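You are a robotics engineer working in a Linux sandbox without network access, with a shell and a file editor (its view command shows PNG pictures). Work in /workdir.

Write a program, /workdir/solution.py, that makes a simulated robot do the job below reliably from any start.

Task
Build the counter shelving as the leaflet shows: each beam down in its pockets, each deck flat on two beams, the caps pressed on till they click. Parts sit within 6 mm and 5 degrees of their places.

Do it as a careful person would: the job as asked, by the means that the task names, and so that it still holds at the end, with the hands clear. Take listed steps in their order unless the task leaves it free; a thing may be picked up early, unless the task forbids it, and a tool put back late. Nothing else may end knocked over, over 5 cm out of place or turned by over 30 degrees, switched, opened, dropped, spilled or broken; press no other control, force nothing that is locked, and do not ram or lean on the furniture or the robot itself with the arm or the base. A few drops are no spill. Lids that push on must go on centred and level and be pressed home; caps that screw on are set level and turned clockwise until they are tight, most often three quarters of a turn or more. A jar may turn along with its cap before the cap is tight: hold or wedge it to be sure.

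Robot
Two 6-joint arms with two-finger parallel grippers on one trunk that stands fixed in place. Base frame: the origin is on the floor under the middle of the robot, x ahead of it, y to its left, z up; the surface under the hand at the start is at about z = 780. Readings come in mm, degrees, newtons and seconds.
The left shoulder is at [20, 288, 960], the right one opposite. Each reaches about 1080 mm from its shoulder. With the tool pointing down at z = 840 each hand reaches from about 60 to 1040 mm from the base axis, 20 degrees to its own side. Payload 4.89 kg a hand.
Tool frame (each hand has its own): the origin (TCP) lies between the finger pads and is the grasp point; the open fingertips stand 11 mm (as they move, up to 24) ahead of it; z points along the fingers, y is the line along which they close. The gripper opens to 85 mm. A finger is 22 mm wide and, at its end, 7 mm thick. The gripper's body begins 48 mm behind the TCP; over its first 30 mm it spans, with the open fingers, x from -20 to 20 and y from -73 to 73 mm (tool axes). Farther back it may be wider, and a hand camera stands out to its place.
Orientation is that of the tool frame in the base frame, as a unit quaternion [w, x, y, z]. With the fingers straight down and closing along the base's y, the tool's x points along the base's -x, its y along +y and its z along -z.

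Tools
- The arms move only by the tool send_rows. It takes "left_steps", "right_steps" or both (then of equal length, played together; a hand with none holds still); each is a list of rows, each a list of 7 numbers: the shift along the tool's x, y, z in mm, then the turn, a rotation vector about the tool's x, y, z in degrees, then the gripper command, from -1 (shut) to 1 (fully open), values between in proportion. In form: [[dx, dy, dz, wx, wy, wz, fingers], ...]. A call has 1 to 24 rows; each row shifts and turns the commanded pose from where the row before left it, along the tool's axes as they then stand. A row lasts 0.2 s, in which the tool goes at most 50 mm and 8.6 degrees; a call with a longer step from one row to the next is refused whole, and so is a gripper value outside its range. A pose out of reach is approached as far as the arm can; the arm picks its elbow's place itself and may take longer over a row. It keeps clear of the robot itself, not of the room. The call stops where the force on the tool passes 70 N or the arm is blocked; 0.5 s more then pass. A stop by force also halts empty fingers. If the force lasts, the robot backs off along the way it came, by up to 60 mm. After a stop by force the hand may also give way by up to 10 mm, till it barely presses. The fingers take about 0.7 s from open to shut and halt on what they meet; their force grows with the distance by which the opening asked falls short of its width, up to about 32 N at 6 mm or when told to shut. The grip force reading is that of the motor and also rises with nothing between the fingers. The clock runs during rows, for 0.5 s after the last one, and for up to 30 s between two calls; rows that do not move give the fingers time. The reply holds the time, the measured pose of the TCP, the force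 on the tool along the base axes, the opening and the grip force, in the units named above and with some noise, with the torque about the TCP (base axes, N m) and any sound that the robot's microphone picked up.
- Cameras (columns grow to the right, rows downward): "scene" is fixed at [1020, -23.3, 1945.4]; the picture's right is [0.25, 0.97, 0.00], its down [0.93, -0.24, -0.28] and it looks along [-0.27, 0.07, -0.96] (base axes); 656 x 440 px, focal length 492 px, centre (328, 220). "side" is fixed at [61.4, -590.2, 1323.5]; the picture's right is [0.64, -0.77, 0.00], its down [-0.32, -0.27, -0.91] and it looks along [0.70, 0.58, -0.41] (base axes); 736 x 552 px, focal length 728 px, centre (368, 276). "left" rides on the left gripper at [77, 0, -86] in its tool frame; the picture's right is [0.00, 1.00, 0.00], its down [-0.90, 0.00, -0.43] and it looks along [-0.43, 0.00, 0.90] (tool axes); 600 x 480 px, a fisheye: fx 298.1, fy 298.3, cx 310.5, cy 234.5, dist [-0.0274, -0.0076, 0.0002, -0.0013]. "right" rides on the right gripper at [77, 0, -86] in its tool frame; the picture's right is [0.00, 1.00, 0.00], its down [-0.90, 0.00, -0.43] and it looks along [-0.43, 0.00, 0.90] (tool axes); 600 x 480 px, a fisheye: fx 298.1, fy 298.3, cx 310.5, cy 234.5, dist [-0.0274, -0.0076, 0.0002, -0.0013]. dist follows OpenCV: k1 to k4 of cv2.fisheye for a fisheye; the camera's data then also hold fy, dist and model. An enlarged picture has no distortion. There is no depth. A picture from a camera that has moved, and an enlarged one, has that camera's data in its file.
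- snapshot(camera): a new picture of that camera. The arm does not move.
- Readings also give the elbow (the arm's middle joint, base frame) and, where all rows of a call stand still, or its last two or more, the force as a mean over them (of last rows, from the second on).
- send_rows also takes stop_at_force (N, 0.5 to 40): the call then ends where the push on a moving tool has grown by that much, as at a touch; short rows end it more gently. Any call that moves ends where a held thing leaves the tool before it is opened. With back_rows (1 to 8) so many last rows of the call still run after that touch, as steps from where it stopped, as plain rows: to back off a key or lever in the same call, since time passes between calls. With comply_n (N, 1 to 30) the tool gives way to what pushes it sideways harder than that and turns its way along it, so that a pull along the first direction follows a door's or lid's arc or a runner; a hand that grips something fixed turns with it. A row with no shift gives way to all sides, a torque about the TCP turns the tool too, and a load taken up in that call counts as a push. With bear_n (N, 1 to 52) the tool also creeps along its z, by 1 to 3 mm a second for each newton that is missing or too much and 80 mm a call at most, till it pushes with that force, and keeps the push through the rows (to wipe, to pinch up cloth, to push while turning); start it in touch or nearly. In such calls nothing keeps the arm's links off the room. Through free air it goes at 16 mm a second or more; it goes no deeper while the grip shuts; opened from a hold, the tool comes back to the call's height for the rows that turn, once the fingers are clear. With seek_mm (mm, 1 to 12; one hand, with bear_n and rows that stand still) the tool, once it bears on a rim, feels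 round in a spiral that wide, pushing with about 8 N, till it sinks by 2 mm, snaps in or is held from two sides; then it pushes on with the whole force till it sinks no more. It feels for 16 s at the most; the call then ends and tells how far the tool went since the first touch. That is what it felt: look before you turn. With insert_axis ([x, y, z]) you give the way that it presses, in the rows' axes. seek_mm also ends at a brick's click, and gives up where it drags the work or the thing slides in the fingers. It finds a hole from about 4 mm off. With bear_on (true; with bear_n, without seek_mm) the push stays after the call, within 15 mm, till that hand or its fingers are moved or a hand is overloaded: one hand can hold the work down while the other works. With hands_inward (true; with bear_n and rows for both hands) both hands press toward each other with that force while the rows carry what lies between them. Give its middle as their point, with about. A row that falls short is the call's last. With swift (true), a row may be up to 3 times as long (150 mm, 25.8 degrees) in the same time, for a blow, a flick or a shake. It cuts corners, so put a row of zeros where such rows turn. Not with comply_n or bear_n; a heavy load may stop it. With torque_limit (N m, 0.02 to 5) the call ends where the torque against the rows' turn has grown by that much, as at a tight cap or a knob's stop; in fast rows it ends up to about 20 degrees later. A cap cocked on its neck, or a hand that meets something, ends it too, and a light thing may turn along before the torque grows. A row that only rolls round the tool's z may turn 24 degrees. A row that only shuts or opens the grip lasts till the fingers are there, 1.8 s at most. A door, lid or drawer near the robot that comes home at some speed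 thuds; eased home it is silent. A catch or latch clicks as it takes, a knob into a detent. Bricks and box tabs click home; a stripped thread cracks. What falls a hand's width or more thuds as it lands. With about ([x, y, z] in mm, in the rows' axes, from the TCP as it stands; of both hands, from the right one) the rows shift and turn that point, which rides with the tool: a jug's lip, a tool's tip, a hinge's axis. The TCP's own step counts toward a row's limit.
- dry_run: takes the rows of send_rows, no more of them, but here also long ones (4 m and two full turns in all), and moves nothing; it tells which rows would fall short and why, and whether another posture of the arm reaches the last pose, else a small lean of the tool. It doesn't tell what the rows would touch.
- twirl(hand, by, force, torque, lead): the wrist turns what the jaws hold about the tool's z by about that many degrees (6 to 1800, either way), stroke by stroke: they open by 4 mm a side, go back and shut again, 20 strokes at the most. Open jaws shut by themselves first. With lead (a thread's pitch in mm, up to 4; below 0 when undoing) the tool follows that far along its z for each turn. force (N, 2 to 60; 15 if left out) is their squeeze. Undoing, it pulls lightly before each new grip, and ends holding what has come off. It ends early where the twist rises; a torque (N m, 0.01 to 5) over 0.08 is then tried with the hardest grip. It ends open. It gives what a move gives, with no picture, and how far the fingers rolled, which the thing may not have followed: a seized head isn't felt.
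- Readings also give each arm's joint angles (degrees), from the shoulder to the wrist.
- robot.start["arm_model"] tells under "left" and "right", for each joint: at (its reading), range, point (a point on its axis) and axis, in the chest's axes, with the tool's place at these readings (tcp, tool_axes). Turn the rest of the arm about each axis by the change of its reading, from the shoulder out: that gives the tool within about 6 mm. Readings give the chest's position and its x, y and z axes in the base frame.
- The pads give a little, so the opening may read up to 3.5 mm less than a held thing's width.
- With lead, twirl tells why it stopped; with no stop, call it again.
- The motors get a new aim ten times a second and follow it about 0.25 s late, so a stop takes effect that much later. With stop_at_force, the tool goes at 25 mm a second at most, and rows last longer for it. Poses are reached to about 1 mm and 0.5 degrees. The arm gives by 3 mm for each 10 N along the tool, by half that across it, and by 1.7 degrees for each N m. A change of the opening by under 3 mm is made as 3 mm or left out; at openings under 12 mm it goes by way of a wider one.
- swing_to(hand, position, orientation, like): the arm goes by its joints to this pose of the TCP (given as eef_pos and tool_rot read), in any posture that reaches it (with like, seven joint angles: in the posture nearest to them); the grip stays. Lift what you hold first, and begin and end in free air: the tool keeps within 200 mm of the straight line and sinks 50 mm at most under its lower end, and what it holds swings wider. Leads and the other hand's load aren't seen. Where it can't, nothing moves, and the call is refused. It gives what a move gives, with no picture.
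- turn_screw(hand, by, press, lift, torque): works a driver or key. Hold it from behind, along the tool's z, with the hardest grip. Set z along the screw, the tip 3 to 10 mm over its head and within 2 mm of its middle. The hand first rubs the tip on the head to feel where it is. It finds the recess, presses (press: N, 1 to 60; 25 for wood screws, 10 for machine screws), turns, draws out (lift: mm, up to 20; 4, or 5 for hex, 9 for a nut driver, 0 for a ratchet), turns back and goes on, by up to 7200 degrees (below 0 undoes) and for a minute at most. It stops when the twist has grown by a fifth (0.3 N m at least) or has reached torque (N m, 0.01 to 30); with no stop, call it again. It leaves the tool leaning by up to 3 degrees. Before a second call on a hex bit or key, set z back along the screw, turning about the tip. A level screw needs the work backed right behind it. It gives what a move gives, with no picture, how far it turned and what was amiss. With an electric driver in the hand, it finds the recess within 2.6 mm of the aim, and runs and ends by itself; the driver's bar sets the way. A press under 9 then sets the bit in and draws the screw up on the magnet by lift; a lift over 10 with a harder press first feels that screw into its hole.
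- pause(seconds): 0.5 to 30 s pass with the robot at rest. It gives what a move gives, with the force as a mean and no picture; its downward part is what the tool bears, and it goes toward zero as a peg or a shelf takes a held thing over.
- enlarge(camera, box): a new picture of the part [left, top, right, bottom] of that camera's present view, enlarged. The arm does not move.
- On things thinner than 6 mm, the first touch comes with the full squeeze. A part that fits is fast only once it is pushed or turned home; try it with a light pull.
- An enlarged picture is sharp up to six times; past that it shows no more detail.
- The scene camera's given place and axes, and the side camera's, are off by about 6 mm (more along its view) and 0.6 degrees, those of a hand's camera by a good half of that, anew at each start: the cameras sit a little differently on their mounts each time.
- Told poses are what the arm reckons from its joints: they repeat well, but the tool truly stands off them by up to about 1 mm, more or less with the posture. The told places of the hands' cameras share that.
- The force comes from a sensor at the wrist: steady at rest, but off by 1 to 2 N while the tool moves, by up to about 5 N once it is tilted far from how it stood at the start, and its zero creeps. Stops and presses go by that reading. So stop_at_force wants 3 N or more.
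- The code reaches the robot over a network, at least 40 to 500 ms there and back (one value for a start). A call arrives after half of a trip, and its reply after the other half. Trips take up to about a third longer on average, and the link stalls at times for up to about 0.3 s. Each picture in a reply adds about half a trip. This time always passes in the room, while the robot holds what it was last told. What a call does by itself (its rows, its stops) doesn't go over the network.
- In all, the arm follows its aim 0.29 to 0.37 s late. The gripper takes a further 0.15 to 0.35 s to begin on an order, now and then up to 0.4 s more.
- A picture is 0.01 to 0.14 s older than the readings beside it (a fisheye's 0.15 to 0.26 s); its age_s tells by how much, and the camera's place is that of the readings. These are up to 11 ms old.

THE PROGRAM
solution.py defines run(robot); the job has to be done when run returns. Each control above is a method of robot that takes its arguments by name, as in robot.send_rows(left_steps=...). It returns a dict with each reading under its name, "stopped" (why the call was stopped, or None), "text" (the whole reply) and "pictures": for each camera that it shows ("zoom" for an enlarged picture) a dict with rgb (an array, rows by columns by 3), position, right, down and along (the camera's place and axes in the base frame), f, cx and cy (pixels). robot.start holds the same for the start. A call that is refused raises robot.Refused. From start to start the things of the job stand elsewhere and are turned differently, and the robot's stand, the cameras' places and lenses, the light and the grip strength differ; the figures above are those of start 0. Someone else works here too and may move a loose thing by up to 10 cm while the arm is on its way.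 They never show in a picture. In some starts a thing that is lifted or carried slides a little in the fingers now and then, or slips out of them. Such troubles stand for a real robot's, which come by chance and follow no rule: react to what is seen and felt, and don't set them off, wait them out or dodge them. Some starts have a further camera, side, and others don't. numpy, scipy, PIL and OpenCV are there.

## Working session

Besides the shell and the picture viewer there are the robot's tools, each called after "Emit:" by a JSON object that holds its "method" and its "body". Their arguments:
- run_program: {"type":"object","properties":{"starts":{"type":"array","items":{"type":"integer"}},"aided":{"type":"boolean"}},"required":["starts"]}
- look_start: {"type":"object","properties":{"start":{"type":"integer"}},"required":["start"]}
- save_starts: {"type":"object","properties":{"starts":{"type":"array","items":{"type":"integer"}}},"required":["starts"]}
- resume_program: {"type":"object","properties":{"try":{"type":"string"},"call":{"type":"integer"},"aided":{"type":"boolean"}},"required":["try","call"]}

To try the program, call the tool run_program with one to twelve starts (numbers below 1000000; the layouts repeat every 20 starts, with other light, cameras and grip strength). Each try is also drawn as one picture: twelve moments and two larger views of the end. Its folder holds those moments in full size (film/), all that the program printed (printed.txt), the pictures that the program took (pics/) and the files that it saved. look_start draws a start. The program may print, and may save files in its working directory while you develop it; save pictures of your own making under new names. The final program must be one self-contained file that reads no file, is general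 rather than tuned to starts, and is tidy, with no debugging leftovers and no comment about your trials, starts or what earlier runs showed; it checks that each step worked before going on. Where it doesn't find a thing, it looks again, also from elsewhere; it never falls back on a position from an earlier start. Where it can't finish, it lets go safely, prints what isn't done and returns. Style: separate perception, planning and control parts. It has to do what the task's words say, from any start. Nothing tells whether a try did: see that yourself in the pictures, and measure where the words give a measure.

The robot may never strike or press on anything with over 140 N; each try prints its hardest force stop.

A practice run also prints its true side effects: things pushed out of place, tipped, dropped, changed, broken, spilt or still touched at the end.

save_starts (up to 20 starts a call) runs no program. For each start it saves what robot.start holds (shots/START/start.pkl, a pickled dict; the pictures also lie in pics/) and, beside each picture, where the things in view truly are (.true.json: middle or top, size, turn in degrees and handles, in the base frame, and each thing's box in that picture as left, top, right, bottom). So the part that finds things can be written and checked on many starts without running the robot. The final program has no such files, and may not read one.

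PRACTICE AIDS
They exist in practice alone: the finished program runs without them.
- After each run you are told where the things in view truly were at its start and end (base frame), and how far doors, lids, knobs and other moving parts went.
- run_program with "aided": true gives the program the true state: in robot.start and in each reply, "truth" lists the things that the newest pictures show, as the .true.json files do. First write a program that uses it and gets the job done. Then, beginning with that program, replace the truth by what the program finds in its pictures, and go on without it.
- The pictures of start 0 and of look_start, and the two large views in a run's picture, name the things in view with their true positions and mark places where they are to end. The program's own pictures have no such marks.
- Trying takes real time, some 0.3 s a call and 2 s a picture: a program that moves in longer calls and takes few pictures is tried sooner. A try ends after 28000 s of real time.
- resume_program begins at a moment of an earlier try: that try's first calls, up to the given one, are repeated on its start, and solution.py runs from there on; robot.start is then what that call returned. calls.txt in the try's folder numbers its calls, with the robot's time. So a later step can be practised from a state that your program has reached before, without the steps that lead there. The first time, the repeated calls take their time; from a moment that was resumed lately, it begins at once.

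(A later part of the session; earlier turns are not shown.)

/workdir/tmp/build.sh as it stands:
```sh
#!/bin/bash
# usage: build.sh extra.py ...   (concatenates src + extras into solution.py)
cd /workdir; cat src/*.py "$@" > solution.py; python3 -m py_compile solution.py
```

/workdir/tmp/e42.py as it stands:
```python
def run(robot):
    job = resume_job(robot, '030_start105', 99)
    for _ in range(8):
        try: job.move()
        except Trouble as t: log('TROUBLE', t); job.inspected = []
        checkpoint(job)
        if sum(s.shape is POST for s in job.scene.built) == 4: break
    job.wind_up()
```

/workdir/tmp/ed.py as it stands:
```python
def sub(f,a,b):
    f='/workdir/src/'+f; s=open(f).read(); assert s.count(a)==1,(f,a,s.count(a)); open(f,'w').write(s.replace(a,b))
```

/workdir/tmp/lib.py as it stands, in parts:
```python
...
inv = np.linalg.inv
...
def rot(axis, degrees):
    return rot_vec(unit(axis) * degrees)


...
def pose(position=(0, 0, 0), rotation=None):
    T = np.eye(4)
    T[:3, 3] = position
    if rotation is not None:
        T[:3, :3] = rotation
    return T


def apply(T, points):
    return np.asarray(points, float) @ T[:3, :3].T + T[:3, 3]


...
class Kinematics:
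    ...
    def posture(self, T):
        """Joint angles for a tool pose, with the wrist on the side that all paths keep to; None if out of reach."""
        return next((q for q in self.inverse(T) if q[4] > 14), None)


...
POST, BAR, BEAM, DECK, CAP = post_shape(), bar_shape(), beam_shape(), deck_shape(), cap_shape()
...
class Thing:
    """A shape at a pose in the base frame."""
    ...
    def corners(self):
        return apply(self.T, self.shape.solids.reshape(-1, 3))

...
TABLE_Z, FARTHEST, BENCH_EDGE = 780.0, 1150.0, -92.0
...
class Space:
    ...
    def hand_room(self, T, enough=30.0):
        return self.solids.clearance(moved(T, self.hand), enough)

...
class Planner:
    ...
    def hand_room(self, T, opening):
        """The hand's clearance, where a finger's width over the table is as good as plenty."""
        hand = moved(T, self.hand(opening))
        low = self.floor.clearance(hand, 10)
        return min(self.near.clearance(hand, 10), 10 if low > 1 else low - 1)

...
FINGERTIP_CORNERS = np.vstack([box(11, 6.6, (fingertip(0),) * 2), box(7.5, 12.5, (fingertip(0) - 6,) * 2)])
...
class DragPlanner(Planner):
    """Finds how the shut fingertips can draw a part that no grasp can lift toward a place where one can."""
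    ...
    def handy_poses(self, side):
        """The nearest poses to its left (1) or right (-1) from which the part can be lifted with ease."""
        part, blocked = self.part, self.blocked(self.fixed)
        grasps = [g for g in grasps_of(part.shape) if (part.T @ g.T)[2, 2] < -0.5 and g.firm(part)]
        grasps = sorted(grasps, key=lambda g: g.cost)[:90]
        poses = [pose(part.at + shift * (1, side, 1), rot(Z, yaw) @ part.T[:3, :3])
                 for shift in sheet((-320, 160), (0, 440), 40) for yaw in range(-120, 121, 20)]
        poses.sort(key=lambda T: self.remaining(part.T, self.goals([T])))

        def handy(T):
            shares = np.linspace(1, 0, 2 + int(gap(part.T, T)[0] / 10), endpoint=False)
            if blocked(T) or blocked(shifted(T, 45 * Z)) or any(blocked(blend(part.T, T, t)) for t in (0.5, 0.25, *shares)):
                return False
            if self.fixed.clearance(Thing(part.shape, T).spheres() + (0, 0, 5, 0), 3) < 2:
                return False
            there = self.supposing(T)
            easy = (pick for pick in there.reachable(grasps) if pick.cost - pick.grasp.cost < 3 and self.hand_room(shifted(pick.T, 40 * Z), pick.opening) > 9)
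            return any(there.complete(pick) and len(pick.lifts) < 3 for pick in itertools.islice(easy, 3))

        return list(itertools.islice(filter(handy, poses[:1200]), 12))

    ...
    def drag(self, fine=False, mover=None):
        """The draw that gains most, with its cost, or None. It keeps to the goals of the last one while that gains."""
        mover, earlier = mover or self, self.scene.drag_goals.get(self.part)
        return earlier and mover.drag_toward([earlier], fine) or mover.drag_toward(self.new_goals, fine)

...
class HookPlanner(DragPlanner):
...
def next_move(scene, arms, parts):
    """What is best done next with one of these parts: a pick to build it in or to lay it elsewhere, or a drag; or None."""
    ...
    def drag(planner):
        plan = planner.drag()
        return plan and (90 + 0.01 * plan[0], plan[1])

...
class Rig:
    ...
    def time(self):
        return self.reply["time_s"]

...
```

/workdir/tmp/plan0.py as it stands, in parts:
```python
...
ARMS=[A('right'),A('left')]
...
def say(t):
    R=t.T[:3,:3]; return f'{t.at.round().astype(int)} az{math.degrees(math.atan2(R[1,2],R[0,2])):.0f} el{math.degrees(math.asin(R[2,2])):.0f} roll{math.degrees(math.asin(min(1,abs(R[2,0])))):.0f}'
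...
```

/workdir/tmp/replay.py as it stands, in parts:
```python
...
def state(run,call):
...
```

```bash
cd /workdir/tmp; export OMP_NUM_THREADS=1; python3 - <<'EOF'
from ed import sub
sub('h_shifts.py','''        poses = [pose(part.at + shift * (1, side, 1), rot(Z, yaw) @ part.T[:3, :3])
''','''        middle = part.at + max(TABLE_Z - part.corners()[:, 2].min(), 0) * Z
        poses = [pose(middle + shift * (1, side, 1), rot(Z, yaw) @ part.T[:3, :3])
''')
EOF
cat lib.py | head; ./build.sh tmp/dev.py; cat > w18.py <<'EOF'
from replay import *
import lib
sc,cams=state('042_start159',146)
p=[t for t in sc.loose if t.shape is POST][0]
for k in range(5):
    t0=time.time(); m=next_move(sc,ARMS,[p]); how='plain'
    if not m:
        d=DragPlanner(sc,p,ARMS).drag(True); m=d and d[1]; how='fine'
    if not m: print('none',time.time()-t0); break
    if isinstance(m,Pick): print('pick',m.cost,time.time()-t0); break
    T=m.tools[0]; tip=apply(T,FINGERTIP_CORNERS); tip=tip[tip[:,2].argmin()]
    print(how,m.arm.side,'pressed',m.pressed,'tip in part',apply(inv(p.T),tip).round(),'z',T[:3,2].round(2),'way',(m.tools[-1][:3,3]-T[:3,3]).round(),'room',DragPlanner(sc,p,ARMS).hand_room(T,0),'q',m.arm.kinematics.posture(T).round(),'->',say(Thing(POST,m.end)),round(time.time()-t0),flush=True)
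    p.T=m.end; sc.drag_goals[p]=m.goals
EOF
time python3 w18.py
```

```text
import contextlib
import copy
import functools
import heapq
import itertools
import math

import cv2
import numpy as np
from scipy import ndimage, optimize, sparse, spatial
fine right pressed True tip in part [  -5.    7. -118.] z [ 0.15  0.8  -0.57] way [  0. -75.   0.] room 4.601763811589201 q [  -1.   82.   22.  117.   36. -163.] -> [980 -53 785] az93 el-1 roll0 133
plain right pressed True tip in part [   0.    7. -112.] z [ 0.39  0.69 -0.62] way [  54. -203.    0.] room 10 q [ -4.  69.  51. 149.  45. 113.] -> [1020 -257  785] az101 el-1 roll0 8
plain right pressed False tip in part [ -26.   -3. -113.] z [ 0.59 -0.53 -0.62] way [-66. -17.   0.] room 10 q [   4.   83.   25.  149.  124. -133.] -> [ 993 -269  785] az85 el-1 roll0 4
pick 55.46913064154114 1.102304458618164
real	2m26.553s
user	2m25.664s
sys	0m0.102s
```

```bash
cd /workdir; cat src/n_handle.py
```

```text
# ---------------------------------------------------------------- control: handling parts

ENTRY = {POST: SOCKET_DEPTH, BEAM: POCKET_HEIGHT, DECK: DECK_CLEAT, CAP: CAP_HEIGHT - CAP_ROOF}
DRAG_PRESS, GIVE = 8.0, 0.5


class Handler:
    """Takes parts, draws them nearer, lays them down and builds them in."""

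    def __init__(self, rig, lookout):
        self.rig, self.lookout = rig, lookout

    @property
    def scene(self):
        return self.lookout.scene

    def travel(self, arm, T, opening=None):
        solids = self.scene.solids()
        arm.other.park(solids)
        if opening is not None:
            arm.back_off(solids)
            arm.set_opening(opening)
        q = arm.kinematics.posture(T)
        if q is None or not arm.go(q, solids):
            raise Trouble(f"the {arm.side} arm has no way there")

    @contextlib.contextmanager
    def attempt(self, arm, T):
        """Notes a failure at the tool pose T, and then backs the hand out the way it came."""
        try:
            yield
        except Trouble:
            self.scene.failures.append(T)
            arm.retrace()
            raise

    def take(self, pick):
        arm, part, planned = pick.arm, pick.part, pick.T
        with self.attempt(arm, planned):
            self.travel(arm, shifted(planned, pick.back), pick.opening)
            self.lookout.glance(part, arm)
        T = pick.T
        with self.attempt(arm, T):
            arm.reach(shifted(T, 28 * unit(pick.back)), 14.0)
            stopped = arm.reach(T, 5.0, stop_at_force=6)
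            log("approach", stopped, inv(T) @ arm.T, arm.force)
            if stopped and gap(arm.T, T)[0] > 3:
                raise Trouble(f"the fingers met something on the way to a {part.shape.kind}")
            self.lift(pick, [shifted(P, T[:3, 3] - planned[:3, 3]) for P in pick.lifts])
        if pick.pull is None:
            self.lookout.find_load(arm)
        else:
            self.pull_free(arm, pick.pull)

    def pull_free(self, arm, way):
        """Pulls the held part out of a wedge and lets go. If it sits tight, the other hand holds the tray down."""
        start, helper = arm.T, arm.other
        try:
            if not self.pull(arm, start, way, 12, 20):
                hold = tray_hold(self.scene, helper, start[:3, 3], way)
                if hold is None:
                    raise Trouble("no hand can hold the tray")
                with self.attempt(helper, hold):
                    self.travel(helper, shifted(hold, 25 * Z), 0)
                    self.touch(helper, hold)
                    self.press(helper, 48)
                    self.rig.shaken = True
                    self.pull(arm, start, way, 46, 600)
                helper.straight(shifted(helper.T, 30 * Z), 10.0, 1)
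        finally:
            if arm.load:
                self.scene.loose.append(arm.held())
                self.scene.failures.append(start)
                self.release(arm)

    def pull(self, arm, start, way, most, patience):
        """Pulls steadily with up to so much force, for so many seconds at most. Tells whether the part came free."""
        along, unloaded, until = unit(way), arm.force, self.rig.time + patience
        left, drag = np.linalg.norm(way), 0.0
        while self.rig.time < until and (left > 0 or drag > 8 and left > -30):
            step = np.clip(GIVE * (most - drag), 0, 2.5)
            if arm.straight(shifted(arm.aim, step * along), 2.5, 2 if step > 1.5 else 16):
                break
            left, drag = (way - (arm.T - start)[:3, 3]) @ along, (unloaded - arm.force) @ along
            log("  pull", left, drag, arm.force, arm.other.force, arm.other.T[:3, 3])
        arm.straight(arm.T, 5.0, 2)
        return left <= 0 and drag <= 8

    def lift(self, pick, poses):
        """Shuts the fingers on a part and draws it out; puts it back if it doesn't come."""
        arm, part, grasp, mark = pick.arm, pick.part, pick.grasp, len(pick.arm.trail)
        try:
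            arm.set_opening(0)
            log("shut", arm.width, grasp.width, arm.force, arm.reading("gripper_force"))
            if not -4.0 < arm.width - grasp.width < 5.0:
                raise Trouble(f"the fingers didn't shut on a {part.shape.kind}")
            self.scene.loose.remove(part)
            arm.load, arm.grip = Thing(part.shape, grasp.held), arm.width
            for P in poses:
                arm.creep(P, 12.0)
            log("lifted", arm.width, arm.force)
            if not -4.0 < arm.width - grasp.width < 1.5:
                raise Trouble(f"a {part.shape.kind} lies askew in the fingers")
        except Lost:
            raise
        except Trouble:
            arm.retrace(mark)
            if arm.load:
                self.scene.loose.append(part)
            arm.load = None
            arm.set_opening(pick.opening)
            raise

    def release(self, arm):
        arm.load = None
        arm.set_opening(arm.width + 14)
        arm.straight(arm.aim @ pose(-30 * Z), 5.0, 1, stop_at_force=8)
        arm.trail = []

    def put_down(self, arm, placing):
        above, down = (P @ inv(arm.load.T) for P in placing.poses)
        with self.attempt(arm, down):
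            self.travel(arm, above)
            self.lookout.find_load(arm)
            down = placing.poses[-1] @ inv(arm.load.T)
            arm.creep(shifted(down, 35 * Z))
            stopped = arm.reach(shifted(down, -10 * Z), 4.0, stop_at_force=5)
            log("put down", stopped, arm.T[2, 3] - down[2, 3])
            if arm.T[2, 3] - down[2, 3] > 15:
                raise Trouble(f"something lies where a {arm.load.shape.kind} was to go")
        self.scene.loose.append(arm.held())
        self.release(arm)

    def drag(self, drag):
        """Moves a part along with the shut fingertips or a held beam. Returns the pose that it should then have."""
        arm, part, planned = drag.arm, drag.part, drag.part.T
        with self.attempt(arm, drag.tools[0]):
            self.travel(arm, shifted(drag.tools[0], 12 * Z), 0)
            self.lookout.glance(part, arm)
        tools = [shifted(T, (part.at - planned[:3, 3]) * (1, 1, 0)) for T in drag.tools]
        with self.attempt(arm, drag.tools[0]):
            arm.creep(shifted(tools[0], 10 * Z))
            done = self.draw(arm, tools) if drag.pressed else self.push(arm, tools)
        arm.straight(shifted(arm.T, 12 * Z - 6 * (not drag.pressed) * unit(tools[-1][:3, 3] - tools[0][:3, 3])), 5.0, 1, stop_at_force=8)
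        self.scene.failures.append(drag.tools[0])
        self.scene.drag_goals[part] = drag.goals
        return blend(planned, drag.end, done)

    def draw(self, arm, tools):
        """Presses on a part from above and keeps that press along the tool poses. Returns the share of the way that it held."""
        arm.rest()
        unloaded = arm.force
        stopped = arm.reach(shifted(tools[0], -12 * Z), 2.0, 1, stop_at_force=3)
        log("touch", bool(stopped), arm.T[:3, 3] - tools[0][:3, 3], arm.force - unloaded)
        if not stopped:
            raise Trouble("the fingertips didn't meet the part that they were to draw")
        arm.straight(shifted(arm.aim, -DRAG_PRESS * GIVE * Z), 2.0, 2)
        level = arm.T[2, 3]
        for done, (A, B) in enumerate(zip(tools, tools[1:])):
            push = arm.force - unloaded
            log("  drag", done, arm.T[:3, 3] - tools[0][:3, 3], push)
            rise = np.clip(0.7 * GIVE * (push[2] - DRAG_PRESS), -3, 3)
            if np.linalg.norm(push[:2]) > 12 or arm.T[2, 3] < level - 7 \
                    or arm.straight(shifted(arm.aim, B[:3, 3] - A[:3, 3] + rise * Z), 5.0, 2, stop_at_force=14):
                return max(done - 1, 0) / (len(tools) - 1)
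        return 1.0

    def push(self, arm, tools):
        """Sets the fingertips down beside a part and pushes it along. Returns the share of the way that it went."""
        if arm.reach(tools[0], 2.0, 1, stop_at_force=4):
            if arm.T[2, 3] > tools[0][2, 3] + 3:
                raise Trouble("the fingertips met something beside the part that they were to push")
            arm.straight(shifted(arm.T, 2 * Z), 2.0, 1)
        way = (tools[-1][:3, 3] - tools[0][:3, 3]) * (1, 1, 0)
        stopped = arm.straight(shifted(arm.aim, way), 5.0, 2, stop_at_force=8)
        log("push", bool(stopped), arm.T[:3, 3] - tools[0][:3, 3], way, arm.force)
        return float(np.clip((arm.T[:3, 3] - tools[0][:3, 3]) @ way / (way @ way), 0, 1))

    def look_at_work(self, arm, watched, close):
        """Pictures of the shelving and the held part, by the working hand and by the one that watches."""
        whole, spots = [thing.corners() for thing in self.scene.shelving()], []
        if arm.load:
            held = arm.held()
            whole.append(padded(held.spheres()[::4, :3], 15))
            spots = [padded(spot, 22) for spot in apply(held.T, SIGHTS[held.shape]) if close and arm.sees(spot)]
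        return (self.lookout.pictures_of(arm, np.vstack(whole), *spots[:1]),
                self.lookout.pictures_of(arm.other, np.vstack(whole)) if watched else [])

    def locate(self, arm, slot, watched, close):
        """Finds the shelving and the held part anew."""
        views, side_views = self.look_at_work(arm, watched, close)
        self.lookout.find_shelving(views, side_views)
        if not self.lookout.find_load(arm, views + side_views):
            raise Trouble(f"the {slot} isn't where the fingers took it")

    def align(self, arm, slot, offsets, grip, watched, close):
        """Brings the held part to the first of the poses, given from its seat, that were planned for this grip."""
        for _ in range(3):
            self.locate(arm, slot, watched, close)
            poses = [self.scene.seat(slot) @ offset for offset in offsets]
            slid = np.greater(gap(inv(grip), inv(arm.load.T)), (2.5, 1.5)).any()
            if slid and not Planner(self.scene, arm.held(), [arm]).placing(arm, held_grasp(arm), poses, 0.0, slot, 2.5):
                raise Trouble(f"the {slot} has slid too far in the fingers")
            distance, angle = gap(arm.held().T, poses[0])
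            log("align", poses[0][:3, 3] - arm.held().at, angle, slid)
            arm.creep(poses[0] @ inv(arm.load.T), 5.0, 4.0)
            if distance < 2.5 and angle < 1.5:
                return

    def free_posts(self, arm):
        """Eases a beam lengthwise both ways, so that a post which it has caught and pushed along can spring back."""
        middle, along = arm.aim, arm.held().T[:3, 0]
        for shift in (3.5, -3.5, 0.0):
            arm.straight(shifted(middle, shift * along), 3.5, 2, stop_at_force=4)

    def descend(self, arm, slot, offset, watched):
        """Lowers the held part onto its seat, with more force only once it has entered. Tells whether it got there."""
        def height():
            return arm.held().at[2] - (self.scene.seat(slot) @ offset)[2, 3]

        margin = 4 if slot.shape is CAP else 2.5
        for force in (6, 12, 20):
            stopped = arm.reach(shifted(self.scene.seat(slot) @ offset, -7 * Z) @ inv(arm.load.T), 3.0, 1, stop_at_force=force)
            log("descend", force, bool(stopped), arm.held().at - (self.scene.seat(slot) @ offset)[:3, 3], arm.force, arm.reading("wrist_torque"))
            if abs(height()) > margin and force < 20:
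                self.locate(arm, slot, watched, False)
                log("  then", height())
            if not stopped or height() < margin or height() > ENTRY[slot.shape] - 4:
                break
        if not stopped:
            arm.straight(arm.T, 5.0, 1)
        return -4 < height() < margin

    def press(self, arm, most):
        """Presses straight down, harder step by step, till a click is heard. Tells whether there was one."""
        start, heard = arm.aim, len(self.rig.sounds)
        for depth in np.arange(2.5, 40, 2.5):
            stopped = arm.straight(shifted(start, -depth * Z), 2.5, 2)
            log("  press", depth, arm.T[2, 3] - start[2, 3], arm.force, self.rig.sounds[heard:])
            if stopped or self.clicked(heard) or arm.force[2] > most or arm.T[2, 3] < start[2, 3] - 12:
                break
        return self.clicked(heard)

    def clicked(self, since):
        return any("snap" in sound or "click" in sound for sound in self.rig.sounds[since:])

    def insert(self, arm, placing):
        slot, heard, grip = placing.slot, len(self.rig.sounds), arm.load.T
        offsets = [inv(self.scene.seat(slot)) @ P for P in placing.poses]
        tools = [P @ inv(arm.load.T) for P in placing.poses]
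        with self.attempt(arm, tools[-1]):
            self.travel(arm, tools[0])
            points = np.vstack([apply(placing.poses[k], WATCHED[slot.shape]) for k in (0, -2, -1)])
            watched = self.lookout.watch(arm, [tools[-1] @ pose(-45 * Z), *tools], points)
            log("watched", watched, (arm.other.T @ CAMERA_MOUNT)[:3, 3] - placing.poses[-1][:3, 3])
            self.align(arm, slot, offsets, grip, watched, False)
            for k in range(1, len(offsets) - 1):
                arm.creep(self.scene.seat(slot) @ offsets[k] @ inv(arm.load.T), 5.0)
                if slot.shape is BEAM and k == len(offsets) - 2:
                    self.free_posts(arm)
                self.align(arm, slot, offsets[k:], grip, watched, True)
            for retries in (2, 1, 0):
                mark = len(arm.trail)
                if self.descend(arm, slot, offsets[-1], watched):
                    break
                if not retries:
                    raise Trouble(f"the {slot} doesn't go in")
                arm.retrace(mark)
                self.align(arm, slot, offsets[-2:], grip, watched, True)
        if slot.shape is CAP and not self.clicked(heard):
            self.press(arm, 36)
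            arm.straight(arm.T, 5.0, 2)
        self.release(arm)
        views, side_views = self.look_at_work(arm, watched, False)
        self.lookout.find_shelving(views, side_views, [Thing(slot.shape, self.scene.seat(slot) @ offsets[-1])])
        seat = self.scene.seat(slot) @ offsets[-1]
        if not self.lookout.seated(slot, seat, views + side_views):
            raise Trouble(f"the {slot} isn't in its place")
        self.scene.built[slot] = Thing(slot.shape, seat)
        if slot.shape is CAP and not self.clicked(heard):
            self.scene.unclicked.append(slot)

    def press_home(self, slot):
        """Presses a cap that sits on its post with the shut fingertips. Tells whether it clicked."""
        top = apply(self.scene.built[slot].T, CAP_HEIGHT / 2 * Z)
        plan = fingertip_press(self.scene, self.lookout.free_arms, top)
        if not plan:
            raise Trouble(f"no hand can press on the {slot}")
        arm, T = plan
        with self.attempt(arm, T):
            self.travel(arm, shifted(T, 25 * Z), 0)
            self.lookout.find_shelving(self.look_at_work(arm, False, False)[0])
            self.touch(arm, shifted(T, apply(self.scene.built[slot].T, CAP_HEIGHT / 2 * Z) - top))
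            clicked = self.press(arm, 56)
        arm.straight(shifted(arm.T, 30 * Z), 10.0, 1)
        return clicked

    def touch(self, arm, T):
        """Lowers the hand till its fingertips meet what should lie under them at this pose."""
        arm.creep(shifted(T, 12 * Z))
        if not arm.reach(shifted(T, -8 * Z), 3.0, 1, stop_at_force=5):
            raise Trouble("the fingertips didn't meet what they were to press")
```

```bash
cd /workdir; sed "s/030_start105', 99/042_start159', 146/; s/range(8)/range(12)/" tmp/e42.py > tmp/e43.py; cat tmp/e43.py; tmp/build.sh tmp/dev.py tmp/e43.py; grep -n "job.inspected\|inspected" tmp/dev.py
```

```text
def run(robot):
    job = resume_job(robot, '042_start159', 146)
    for _ in range(12):
        try: job.move()
        except Trouble as t: log('TROUBLE', t); job.inspected = []
        checkpoint(job)
        if sum(s.shape is POST for s in job.scene.built) == 4: break
    job.wind_up()
```

Emit:
{"method": "resume_program", "body": {"try": "042_start159", "call": 146}}

```text
start 159: the program ran to its end; ended at 665 s after 119 calls; force stops 0; side effects: none; picture: runs/043_start159/film.png
truly, at the start (base frame, mm): shelving post middle [856.0, -157.0, 811.0], turned -156.0 degrees; shelving post middle [765.0, -250.0, 816.0], turned 179.0 degrees; shelving post middle [859.0, -264.0, 913.0], turned 96.0 degrees; shelving beam middle [780.0, -280.0, 799.0], turned -90.0 degrees; shelving beam middle [747.0, -280.0, 799.0], turned -90.0 degrees; shelving beam middle [715.0, -280.0, 799.0], turned -90.0 degrees; shelving beam middle [682.0, -280.0, 799.0], turned -90.0 degrees; shelving beam middle [649.0, -280.0, 799.0], turned -90.0 degrees; shelving beam middle [615.0, -280.0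, 799.0], turned -90.0 degrees; shelving deck middle [657.0, 407.0, 806.0], turned 92.0 degrees; shelving deck middle [759.0, 376.0, 806.0], turned -90.0 degrees; shelving deck middle [949.0, 380.0, 805.0], turned 98.0 degrees; post cap middle [578.0, 234.0, 790.0], turned 105.0 degrees; post cap middle [697.0, 232.0, 797.0], turned -90.0 degrees; post cap middle [634.0, -132.0, 797.0], turned -90.0 degrees; post cap middle [699.0, -132.0, 797.0], turned -90.0 degrees
truly, at the end (base frame, mm): shelving post middle [698.0, -60.0, 921.0], turned 90.0 degrees; shelving post middle [617.0, 160.0, 921.0], turned 90.0 degrees; shelving post middle [617.0, -60.0, 921.0], turned 90.0 degrees; shelving post middle [697.0, 160.0, 921.0], turned 90.0 degrees; shelving beam middle [781.0, -280.0, 799.0], turned -90.0 degrees; shelving beam middle [747.0, -280.0, 799.0], turned -90.0 degrees; shelving beam middle [715.0, -280.0, 799.0], turned -90.0 degrees; shelving beam middle [682.0, -280.0, 799.0], turned -90.0 degrees; shelving beam middle [648.0, -280.0, 799.0], turned -90.0 degrees; shelving beam middle [615.0, -280.0, 799.0], turned -90.0 degrees; shelving deck middle [657.0, 407.0, 806.0], turned 92.0 degrees; shelving deck middle [759.0, 376.0, 806.0], turned -90.0 degrees; shelving deck middle [950.0, 380.0, 805.0], turned 98.0 degrees; post cap middle [578.0, 234.0, 790.0], turned 105.0 degrees; post cap middle [697.0, 232.0, 797.0], turned -90.0 degrees; post cap middle [634.0, -132.0, 797.0], turned -90.0 degrees
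```

```bash
cd /workdir; cut -c1-200 runs/043_start159/log.txt | grep -v "  post\|shelving \|  drag" | head -70
```

```text
c152 p2 t395 inspect post [975.5 21.5 785.0] [0.50 0.53 0.33] [[0.49 0.38] [3.59 0.57] [14.2 5.92]]
c152 p2 t395   wider 0.50 [974.7 17.2 786.4]
c152 p2 t395 CHECKPOINT built 3 real 369 cpu 20 MB 186
c152 p2 t395 MOVE Drag post [974.7 18.2 786.1 6.47 -124.9 -123.5] right 0.00 [979.7 -56.2 786.1 3.80 -126.2 -124.8] True [997.7 -107.7 815.1]
c158 p3 t444 glance 0.60 41.6 [-0.03 0.37 -0.16] 0.92
c161 p3 t449 touch True [-0.29 -0.35 -2.33] [0.30 0.30 1.20]
c173 p5 t472 inspect post [979.7 -56.2 786.1] [0.40 0.72 0.68 0.49] [[1.75 0.47] [10.7 0.66] [10.7 0.63] [33.4 1.37]]
c173 p5 t472 CHECKPOINT built 3 real 589 cpu 151 MB 186
c173 p5 t472 MOVE Drag post [979.0 -45.5 786.5 4.48 -126.3 -125.4] right 90.8 [1019.3 -250.1 786.5 12.1 -122.3 -121.6] True [983.2 -169.1 819.0]
c178 p6 t494 glance 0.69 36.5 [0.35 -0.25 -0.27] 0.42
c181 p6 t499 touch True [0.77 0.02 -1.29] [0.10 0.20 1.00]
c203 p8 t543 inspect post [1019.3 -250.1 786.5] [0.10 0.09 -0.03 -0.03] [[0.73 0.43] [2.07 6.50] [31.6 167.5] [246.4 176.6]]
c203 p8 t543   wider 0.64 [1036.4 -247.1 786.9]
c203 p8 t543 CHECKPOINT built 3 real 669 cpu 160 MB 186
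c203 p8 t543 MOVE Drag post [1036.4 -247.1 786.9 2.86 -126.5 -126.1] right 90.6 [1008.4 -262.7 786.9 13.3 120.6 120.1] False [1060.6 -348.7 808.9]
c210 p9 t562 push False [-66.4 -15.4 0.59] [-65.9 -15.8 0.00] [0.70 0.70 2.20]
c216 p11 t570 inspect post [1008.4 -262.7 786.9] [0.17 0.76 0.74 -0.03] [[1.44 0.83] [7.55 1.33] [7.55 1.32] [21.9 57.5]]
c216 p11 t570 CHECKPOINT built 3 real 695 cpu 164 MB 186
c216 p11 t570 MOVE Pick post [1003.6 -256.9 786.7 13.3 121.4 121.2] right 53.2 [0.00 20.5 -26.3 37.5 37.5 -84.2]
c219 p12 t577 glance 0.62 94.9 [0.49 0.18 -0.03] 0.34
c221 p12 t582 approach None [0.74 -0.28 0.35 0.18 0.30 0.07] [1.00 0.20 0.70]
c222 p12 t583 shut 20.0 20 [0.70 -0.20 0.80] 33.5
c223 p12 t587 lifted 20.0 [1.10 0.10 -1.30]
c224 p13 t587 load 1 False 0.62 79.6 [0.84 1.80 0.91 -0.73 -0.33 0.09]
c224 p13 t587 STAGE [740.0 -471.4 787.0 69.3 69.3 69.3]
c226 p14 t593 load 1 False 0.66 83.2 [-0.64 -0.42 -0.40 0.46 0.11 0.02]
c228 p14 t598 put down stopped in row 12 (right hand): the force on the tool changed by as much as was asked; the commanded pose now lies on the row's line, as far along as the tool got 0.33
c230 p14 t602 CHECKPOINT built 3 real 726 cpu 168 MB 186
c235 p16 t610 inspect post [740.6 -469.9 787.4] [0.80 0.79 0.77] [[0.80 0.71] [0.85 1.11] [0.88 1.33]]
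c235 p16 t610 MOVE Pick post [740.4 -470.7 787.4 68.7 69.8 68.8] right 7.80 [0.00 21.6 2.21 90.7 90.7 -52.4]
c238 p17 t616 glance 0.80 116.4 [0.13 0.14 -0.61] 0.06
c240 p17 t620 approach None [0.72 0.46 0.19 -0.30 -0.13 0.01] [1.00 0.30 0.80]
c241 p17 t622 shut 20.0 20 [0.40 0.00 0.80] 33.7
c242 p17 t626 lifted 20.0 [0.80 0.30 -1.30]
c243 p18 t626 load 1 False 0.90 71.9 [-0.02 -0.41 0.58 -0.24 -0.00 0.02]
c243 p18 t626 INSERT front right post 0.00
c246 p18 t638 watched True [-49.2 276.7 78.6]
c248 p20 t638 load 2 True 0.75 143.9 [0.41 0.38 0.44 0.13 0.07 0.13]
c248 p20 t638 align [-1.03 0.45 -2.27] 0.52 False
c251 p22 t640 load 2 True 0.76 147.1 [-0.24 0.08 0.07 0.31 0.03 0.18]
c251 p22 t640 align [0.08 -0.02 0.13] 0.58 False
c256 p25 t644 load 3 True 0.78 155.9 [0.18 0.86 -0.27 -0.56 -0.04 -0.00]
c256 p25 t644 align [0.68 0.28 0.47] 0.72 False
c258 p25 t650 descend 6 True [-0.08 0.31 -0.62] [0.20 1.60 0.90] [0.04 -0.19 -0.21]
c262 p27 t653 SEATED front right post 0.76 141.1 [-0.35 -0.44 -0.36 0.03 -0.10 0.07]
c262 p27 t653 CHECKPOINT built 4 real 784 cpu 171 MB 186
```

```bash
cd /workdir; cat src/k_arm.py src/i_views.py; grep -n "log(\|checkpoint(" src/*.py | cut -c1-110
```

```text
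# ---------------------------------------------------------------- control: arms and cameras

class Trouble(Exception):
    """A step didn't go as planned."""


class Lost(Trouble):
    """A part has left the fingers of a hand."""

    def __init__(self, arm):
        super().__init__(f"a part has slipped out of the {arm.side} hand")
        self.place = arm.T[:3, 3]


class Arm:
    """Turns tool poses into rows, and keeps track of the commanded pose and of what the hand holds."""

    def __init__(self, rig, side):
        self.rig, self.side = rig, side
        self.kinematics = Kinematics(side, rig.robot.start)
        self.aim, self.opening, self.load = self.T, min(self.width, MAX_OPENING), None
        self.grip, self.trail = 0.0, []
        self.shoulder = self.kinematics.base * self.kinematics.flip
        resting = pose((400, 450 if side == "left" else -450, TABLE_Z + 370), np.diag([-1.0, 1.0, -1.0]))
        self.resting = next(q for q in self.kinematics.inverse(resting) if q[4] > 0)

    def reading(self, name):
        return np.array(self.rig.reply[f"{self.side}_{name}"], float)

    @property
    def T(self):
        w, x, y, z = self.reading("tool_rot")
        return pose(self.reading("eef_pos"), Rotation.from_quat([x, y, z, w]).as_matrix())

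    @property
    def q(self):
        return self.reading("joint angles")[[0, 1, 3, 4, 5, 6]]

    @property
    def force(self):
        return self.reading("ft_force")

    @property
    def width(self):
        return float(self.reading("grip_width"))

    @property
    def other(self):
        return self.rig.arms["left" if self.side == "right" else "right"]

    def held(self):
        return Thing(self.load.shape, self.T @ self.load.T)

    def hand(self, T=None):
        return Thing(hand_shape(max(round(self.width), 0)), self.T if T is None else T)

    def sees(self, point):
        """Whether the hand itself leaves its camera a clear line to a point."""
        return not Solids([self.hand()]).hide((self.T @ CAMERA_MOUNT)[:3, 3], point[None])[0]

    def spheres(self, q):
        T, joints = self.kinematics.chain(q)
        load = [moved(T, self.load.spheres()[::3])] if self.load else []
        return np.vstack([*link_spheres(joints), moved(T, hand_spheres(round(MAX_OPENING))[::4]), *load])

    def parked(self):
        return self.spheres(self.resting)

    @property
    def parked_other(self):
        """The other arm once it has made way. It stays over the bench while it holds something."""
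        return self.other.spheres(self.other.q) if self.other.load else self.other.parked

    def space(self, solids):
        return Space(self.kinematics, solids, self.other.spheres(self.other.q), self.width, self.load)

    def back_off(self, solids):
        """Feels its way out of a tight place."""
        door = self.space(solids).exit(self.T)
        if gap(door, self.T)[0] > 1:
            self.reach(door, 5.0, stop_at_force=8)

    def go(self, q, solids):
        """Goes round the solids to a posture, the last stretch by feel if it is tight. Tells whether there was a way."""
        self.back_off(solids)
        space, goal = self.space(solids), self.kinematics.forward(q)
        door = space.exit(goal)
        points = space.path(self.q, q if door is goal else space.posture(door))
        if points:
            self.follow(points)
            if door is not goal:
                self.creep(goal)
        return bool(points)

    def park(self, solids):
        if not self.load and sweep(self.q, self.resting) > 30 and not self.go(self.resting, solids):
            raise Trouble(f"the {self.side} arm has no way back")

    def send(self, poses, **options):
        """Goes through the poses, a row each. Returns why it was stopped, or None."""
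        fingers = 2 * self.opening / MAX_OPENING - 1
        for first in range(0, len(poses), 24):
            chunk = [self.aim, *poses[first:first + 24]]
            steps = [inv(a) @ b for a, b in zip(chunk, chunk[1:])]
            rows = [[*np.round(s[:3, 3], 3).tolist(), *np.round(turn_of(s[:3, :3]), 4).tolist(), fingers] for s in steps]
            stopped = self.rig.call("send_rows", **{self.side + "_steps": rows}, **options)["stopped"]
            self.aim = self.T if stopped else chunk[-1]
            if "thud" in str(self.rig.reply.get("heard")):
                self.rig.stirred.append(chunk[len(chunk) // 2][:3, 3])
            if self.load and self.width < 0.5 * self.grip:
                self.load = None
                raise Lost(self)
            if stopped:
                return stopped
        distance, angle = gap(self.T, self.aim)
        if distance > 3 + 0.7 * np.linalg.norm(self.force) or angle > 2 + 3 * np.linalg.norm(self.reading("wrist_torque")) \
                or not self.kinematics.inverse(self.aim):
            # Where the arm falls short of a pose, later rows count from where it got.
            self.aim = self.T
        return None

    def follow(self, points, speed=45.0, settle=2):
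        """Moves through postures, easing in and out. speed is in mm per row."""
        fine = [self.kinematics.forward(a + (b - a) * t) for a, b in zip(points, points[1:])
                for t in np.linspace(0, 1, 2 + int(sweep(a, b) / 3))[1:]]
        steps = [gap(a, b) for a, b in zip([self.aim] + fine, fine)]
        rows = np.cumsum([max(d / speed, a / min(7.0, speed / 3)) for d, a in steps])
        marks = np.r_[0.5, np.linspace(0.5, rows[-1] - 0.4, 1 + math.ceil(max(rows[-1] - 0.9, 0)))[1:]]
        poses = [fine[min(i, len(fine) - 1)] for i in np.searchsorted(rows, marks)] + [fine[-1]] * (1 + settle)
        self.trail = []
        stopped = self.send(poses)
        if stopped:
            self.rest()
            raise Trouble(f"the {self.side} arm was stopped: {stopped}")
        if gap(self.T, self.aim)[0] > 3:
            self.aim = self.T

    def straight(self, T, speed=20.0, settle=0, **options):
        """Moves the tool along a line. Returns why it was stopped, or None."""
        distance, angle = gap(self.aim, T)
        self.trail.append(self.aim)
        count = max(1, math.ceil(max(distance / speed, angle / min(7.0, speed / 2))))
        return self.send([blend(self.aim, T, (i + 1) / count) for i in range(count)] + [T] * settle, **options)

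    def reach(self, T, speed=20.0, settle=2, **options):
        """As straight, but makes up for the offset between the commanded and the measured pose."""
        return self.straight(pose(T[:3, 3] + self.aim[:3, 3] - self.T[:3, 3], T[:3, :3] @ self.T[:3, :3].T @ self.aim[:3, :3]),
                             speed, settle, **options)

    def creep(self, T, force=6.0, speed=5.0):
        """Reaches a pose by feel, where nothing should be in the way."""
        if self.reach(T, speed, stop_at_force=force):
            self.rest()
            raise Trouble(f"the {self.side} hand met something")

    def retrace(self, mark=0):
        """Goes back along its straight moves, to where it stood when it had made so many of them."""
        for T in self.trail[mark:][::-1]:
            if gap(self.aim, T)[0] > 3:
                self.straight(T, 5.0, stop_at_force=12)
        del self.trail[mark:]

    def rest(self, rows=3):
        self.send([self.aim] * rows)

    def set_opening(self, opening):
        self.opening = float(np.clip(opening, 0, MAX_OPENING))
        self.send([self.aim])


class Rig:
    """The robot's arms and cameras and its latest readings.

    It notes the places where parts may have been stirred unseen, and whether the fixtures may have been shaken."""

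    def __init__(self, robot):
        self.robot, self.reply, self.sounds, self.stirred, self.shaken = robot, robot.start, [], [], False
        self.arms = {side: Arm(self, side) for side in ("right", "left")}
        self.cameras = {name: Camera(p) for name, p in robot.start["pictures"].items()}

    def call(self, control, **arguments):
        try:
            self.reply = getattr(self.robot, control)(**arguments)
        except self.robot.Refused as refusal:
            raise Trouble(f"{control} was refused: {refusal}") from refusal
        if self.reply.get("heard"):
            self.sounds.append(str(self.reply["heard"]))
        return self.reply

    @property
    def time(self):
        return self.reply["time_s"]

    def loads(self):
        return [arm.held() for arm in self.arms.values() if arm.load]

    def picture(self, name, crop):
        zoom = self.robot.enlarge(camera=name, box=crop)["pictures"]["zoom"]
        return View(zoom, self.cameras[name], [arm.hand() for arm in self.arms.values()] + self.loads(), self.arms[name].width)

    def picture_of(self, arm, points):
        """An enlarged picture of those points that a hand's camera has in view, or None."""
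        camera = self.cameras[arm.side]
        crop = camera.crop(apply(inv(arm.T @ CAMERA_MOUNT @ camera.correction), points))
        return crop and self.picture(arm.side, crop)


# ---------------------------------------------------------------- planning: viewpoints

# For the left hand, mirrored for the right: the eye, the place on the bench that it looks at, and its roll.
OVERVIEW = [((640, -40, 1180), (790, 240), 45), ((660, 110, 1170), (790, 100), 0), ((690, 420, 1170), (820, 380), -5),
            ((760, 660, 1140), (830, 350), -60), ((870, 540, 1150), (990, 210), -65), ((780, 280, 1200), (970, 260), 0),
            ((760, 440, 1190), (900, 650), 50), ((680, 630, 1170), (830, 670), 0)]
OVERVIEW_CROP, BENCH_MIDDLE = [130, 5, 490, 355], 75.0
WATCHED = {POST: [(s * 11, t * 8, z) for s in (-1, 1) for t in (-1, 1) for z in (-128, -60, 0)],
           BEAM: [(x, 0, z) for x in both(40, 75, 92) for z in (-11, 11)],
           DECK: [(x, y, 4) for x in both(0, 80) for y in both(44)], CAP: padded((0, 0, -4), 12)}
VIEW_DISTANCE = {"post": 230.0, "beam": 200.0, "deck": 210.0, "cap": 170.0}


def camera_aim(eye, target, right):
    """The tool pose that puts the hand's camera at eye, with the target clear of the fingers and the picture's right as given."""
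    z = unit(np.subtract(target, eye))
    y = unit(np.cross(z, right))
    return pose(eye, np.column_stack([np.cross(y, z), y, z]) @ rot(X, -13)) @ inv(CAMERA_MOUNT)


def overview_postures(space, side):
    s = 1 if side == "left" else -1
    for (x, y, z), (target_x, target_y), roll in OVERVIEW:
        T = camera_aim((x, BENCH_MIDDLE + s * y, z), (target_x, BENCH_MIDDLE + s * target_y, TABLE_Z + 10), rot(Z, s * roll) @ Y)
        postures = (space.posture(shifted(T, back * unit((-1, 0.3 * s, 0)))) for back in (0, 30, 60, 100))
        yield from itertools.islice((q for q in postures if q is not None and q[2] > 20 and space.room(q) > 8), 1)


def new_side(eyes, subject):
    """Rates ways of looking: from above, and apart from the earlier ones. A long subject is to be seen round its length."""
    length = subject.T[:3, :3] @ LENGTHS.get(subject.shape, 0 * Z) if subject else 0 * Z
    across = np.eye(3) - 0.8 * np.outer(length, length)

    def rating(way, target):
        if any(angle_between(way, eye - target) < 6 for eye in eyes):
            return math.inf
        likeness = sum(max(32 - angle_between(across @ way, across @ (eye - target)), 0) for eye in eyes)
        return 0.3 * max(angle_between(way, Z) - 30, 0) + 1.2 * likeness
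    return rating


def along_level(axis):
    """Rates ways of looking: along a level axis from either end, and from a little above."""
    return lambda way, target: 0.4 * min(angle_between(way, sign * axis + 0.45 * Z) for sign in (1, -1))


def viewpoints(space, start, points, hiders, distance, rating):
    """Yields the postures from which the hand's camera sees most of the points, best first, with their costs."""
    target, options = points.mean(0), []
    for height, far in itertools.product((82, 65, 48, 32, 20, 12, 7), (0, 70, 150)):
        for way in (rot(Z, bearing) @ rot(Y, -height) @ X for bearing in range(0, 360, 30 if height > 25 else 10)):
            eye = target + (distance + far) * way
            seen = 1 - hiders.hide(eye, points).mean()
            cost = 100 * (1 - seen) + 0.12 * far + rating(way, target)
            if seen > 0.1 and cost < math.inf:
                options.append((cost, tuple(eye), ()))
    heapq.heapify(options)
    while options:
        cost, eye, q = heapq.heappop(options)
        if q and space.room(np.array(q)) > 14:
            yield cost, np.array(q)
        for roll in () if q else range(0, 360, 30):
            q = space.posture(camera_aim(eye, target, rot(unit(target - eye), roll) @ np.cross(target - eye, Z)))
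            if q is not None:
                heapq.heappush(options, (cost + 0.02 * sweep(start, q) + comfort_cost(q, space.kinematics), eye, tuple(q)))


def hidden_places(scene, views):
    """Spots on the bench, in the lee of the stand or the shelving, that fewer than two of the views show."""
    middle = scene.tray.at[1]
    spots = sheet((scene.tray.at[0] + BENCH_EDGE, FARTHEST - 40), (middle - 700, middle + 700), 35) + (TABLE_Z + 16) * Z
    hiders = Solids(list(filter(None, [scene.stand, *scene.shelving()])))
    spots = spots[hiders.gaps(np.column_stack([spots, np.zeros(len(spots))])) > 6]
    shown = sum((view.contains(view.project(spots)[0]) & ~hiders.hide(view.eye, spots) for view in views), np.zeros(len(spots)))
    return spots[shown < 2]
src/e_fit.py:45:        profile = np.log(profile) if span > 5 else profile / profile.mean(1, keepdims=True)
src/f_find.py:25:    logs = np.log(colours)
src/f_find.py:230:        return math.log(sample(view.blurred(0.7), view.project(apply(cap.T, rod(along, 7, 1.
src/f_find.py:312:    lightness = np.log(view.blurred(1.5).mean(2))
src/m_watch.py:65:            log("found", shape.kind, [(part.at, part.merit) for part in found] if len(found)
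src/m_watch.py:91:            log("peek", done[-1], len(spots))
src/m_watch.py:117:        log("fixtures", tray and inv(scene.tray.T) @ tray.T, shelving and inv(scene.base.T)
src/m_watch.py:128:                log("stirred", place)
src/m_watch.py:131:            log("one has gone")
src/m_watch.py:166:        log("inspect", shape.kind, part.at, merits, [gap(t.T, part.T) for t in tries])
src/m_watch.py:170:            log("  wider", merits[-1], tries[-1].at)
src/m_watch.py:190:                    log("gone", part.shape.kind, part.at, fitted.score)
src/m_watch.py:209:        log("glance", fitted.score, fitted.support, fitted.at - part.at, gap(fitted.T, part
src/m_watch.py:243:        log("load", len(views), side_on, best.score, best.support, inv(held.T) @ best.T)
src/m_watch.py:255:                log("shelving not in view")
src/m_watch.py:258:            log("shelving", whole.score, whole.support, inv(scene.base.T) @ whole.T)
src/m_watch.py:271:                log("  post", slot.i, slot.j, fitted.score, fitted.support, apply(inv(scene
src/m_watch.py:284:            log("SEATED", slot, part.score, part.support, inv(T) @ part.T)
src/n_handle.py:48:            log("approach", stopped, inv(T) @ arm.T, arm.force)
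src/n_handle.py:87:            log("  pull", left, drag, arm.force, arm.other.force, arm.other.T[:3, 3])
src/n_handle.py:96:            log("shut", arm.width, grasp.width, arm.force, arm.reading("gripper_force"))
src/n_handle.py:103:            log("lifted", arm.width, arm.force)
src/n_handle.py:130:            log("put down", stopped, arm.T[2, 3] - down[2, 3])
src/n_handle.py:156:        log("touch", bool(stopped), arm.T[:3, 3] - tools[0][:3, 3], arm.force - unloaded)
src/n_handle.py:163:            log("  drag", done, arm.T[:3, 3] - tools[0][:3, 3], push)
src/n_handle.py:178:        log("push", bool(stopped), arm.T[:3, 3] - tools[0][:3, 3], way, arm.force)
src/n_handle.py:207:            log("align", poses[0][:3, 3] - arm.held().at, angle, slid)
src/n_handle.py:226:            log("descend", force, bool(stopped), arm.held().at - (self.scene.seat(slot) @ 
src/n_handle.py:229:                log("  then", height())
src/n_handle.py:241:            log("  press", depth, arm.T[2, 3] - start[2, 3], arm.force, self.rig.sounds[he
src/n_handle.py:257:            log("watched", watched, (arm.other.T @ CAMERA_MOUNT)[:3, 3] - placing.poses[-1
src/p_job.py:29:                log("TROUBLE", trouble)
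src/p_job.py:35:            checkpoint(self)
src/p_job.py:56:            log("LOST", lost.place)
src/p_job.py:98:        log("MOVE", type(move).__name__, part.shape.kind, before, move.arm.side, move.cost, *(
src/p_job.py:115:        log("HOOK PICK", pick and pick.grasp.held)
src/p_job.py:141:            log("INSERT", placing.slot, placing.cost)
src/p_job.py:146:        log("STAGE", placing.poses[-1])
```

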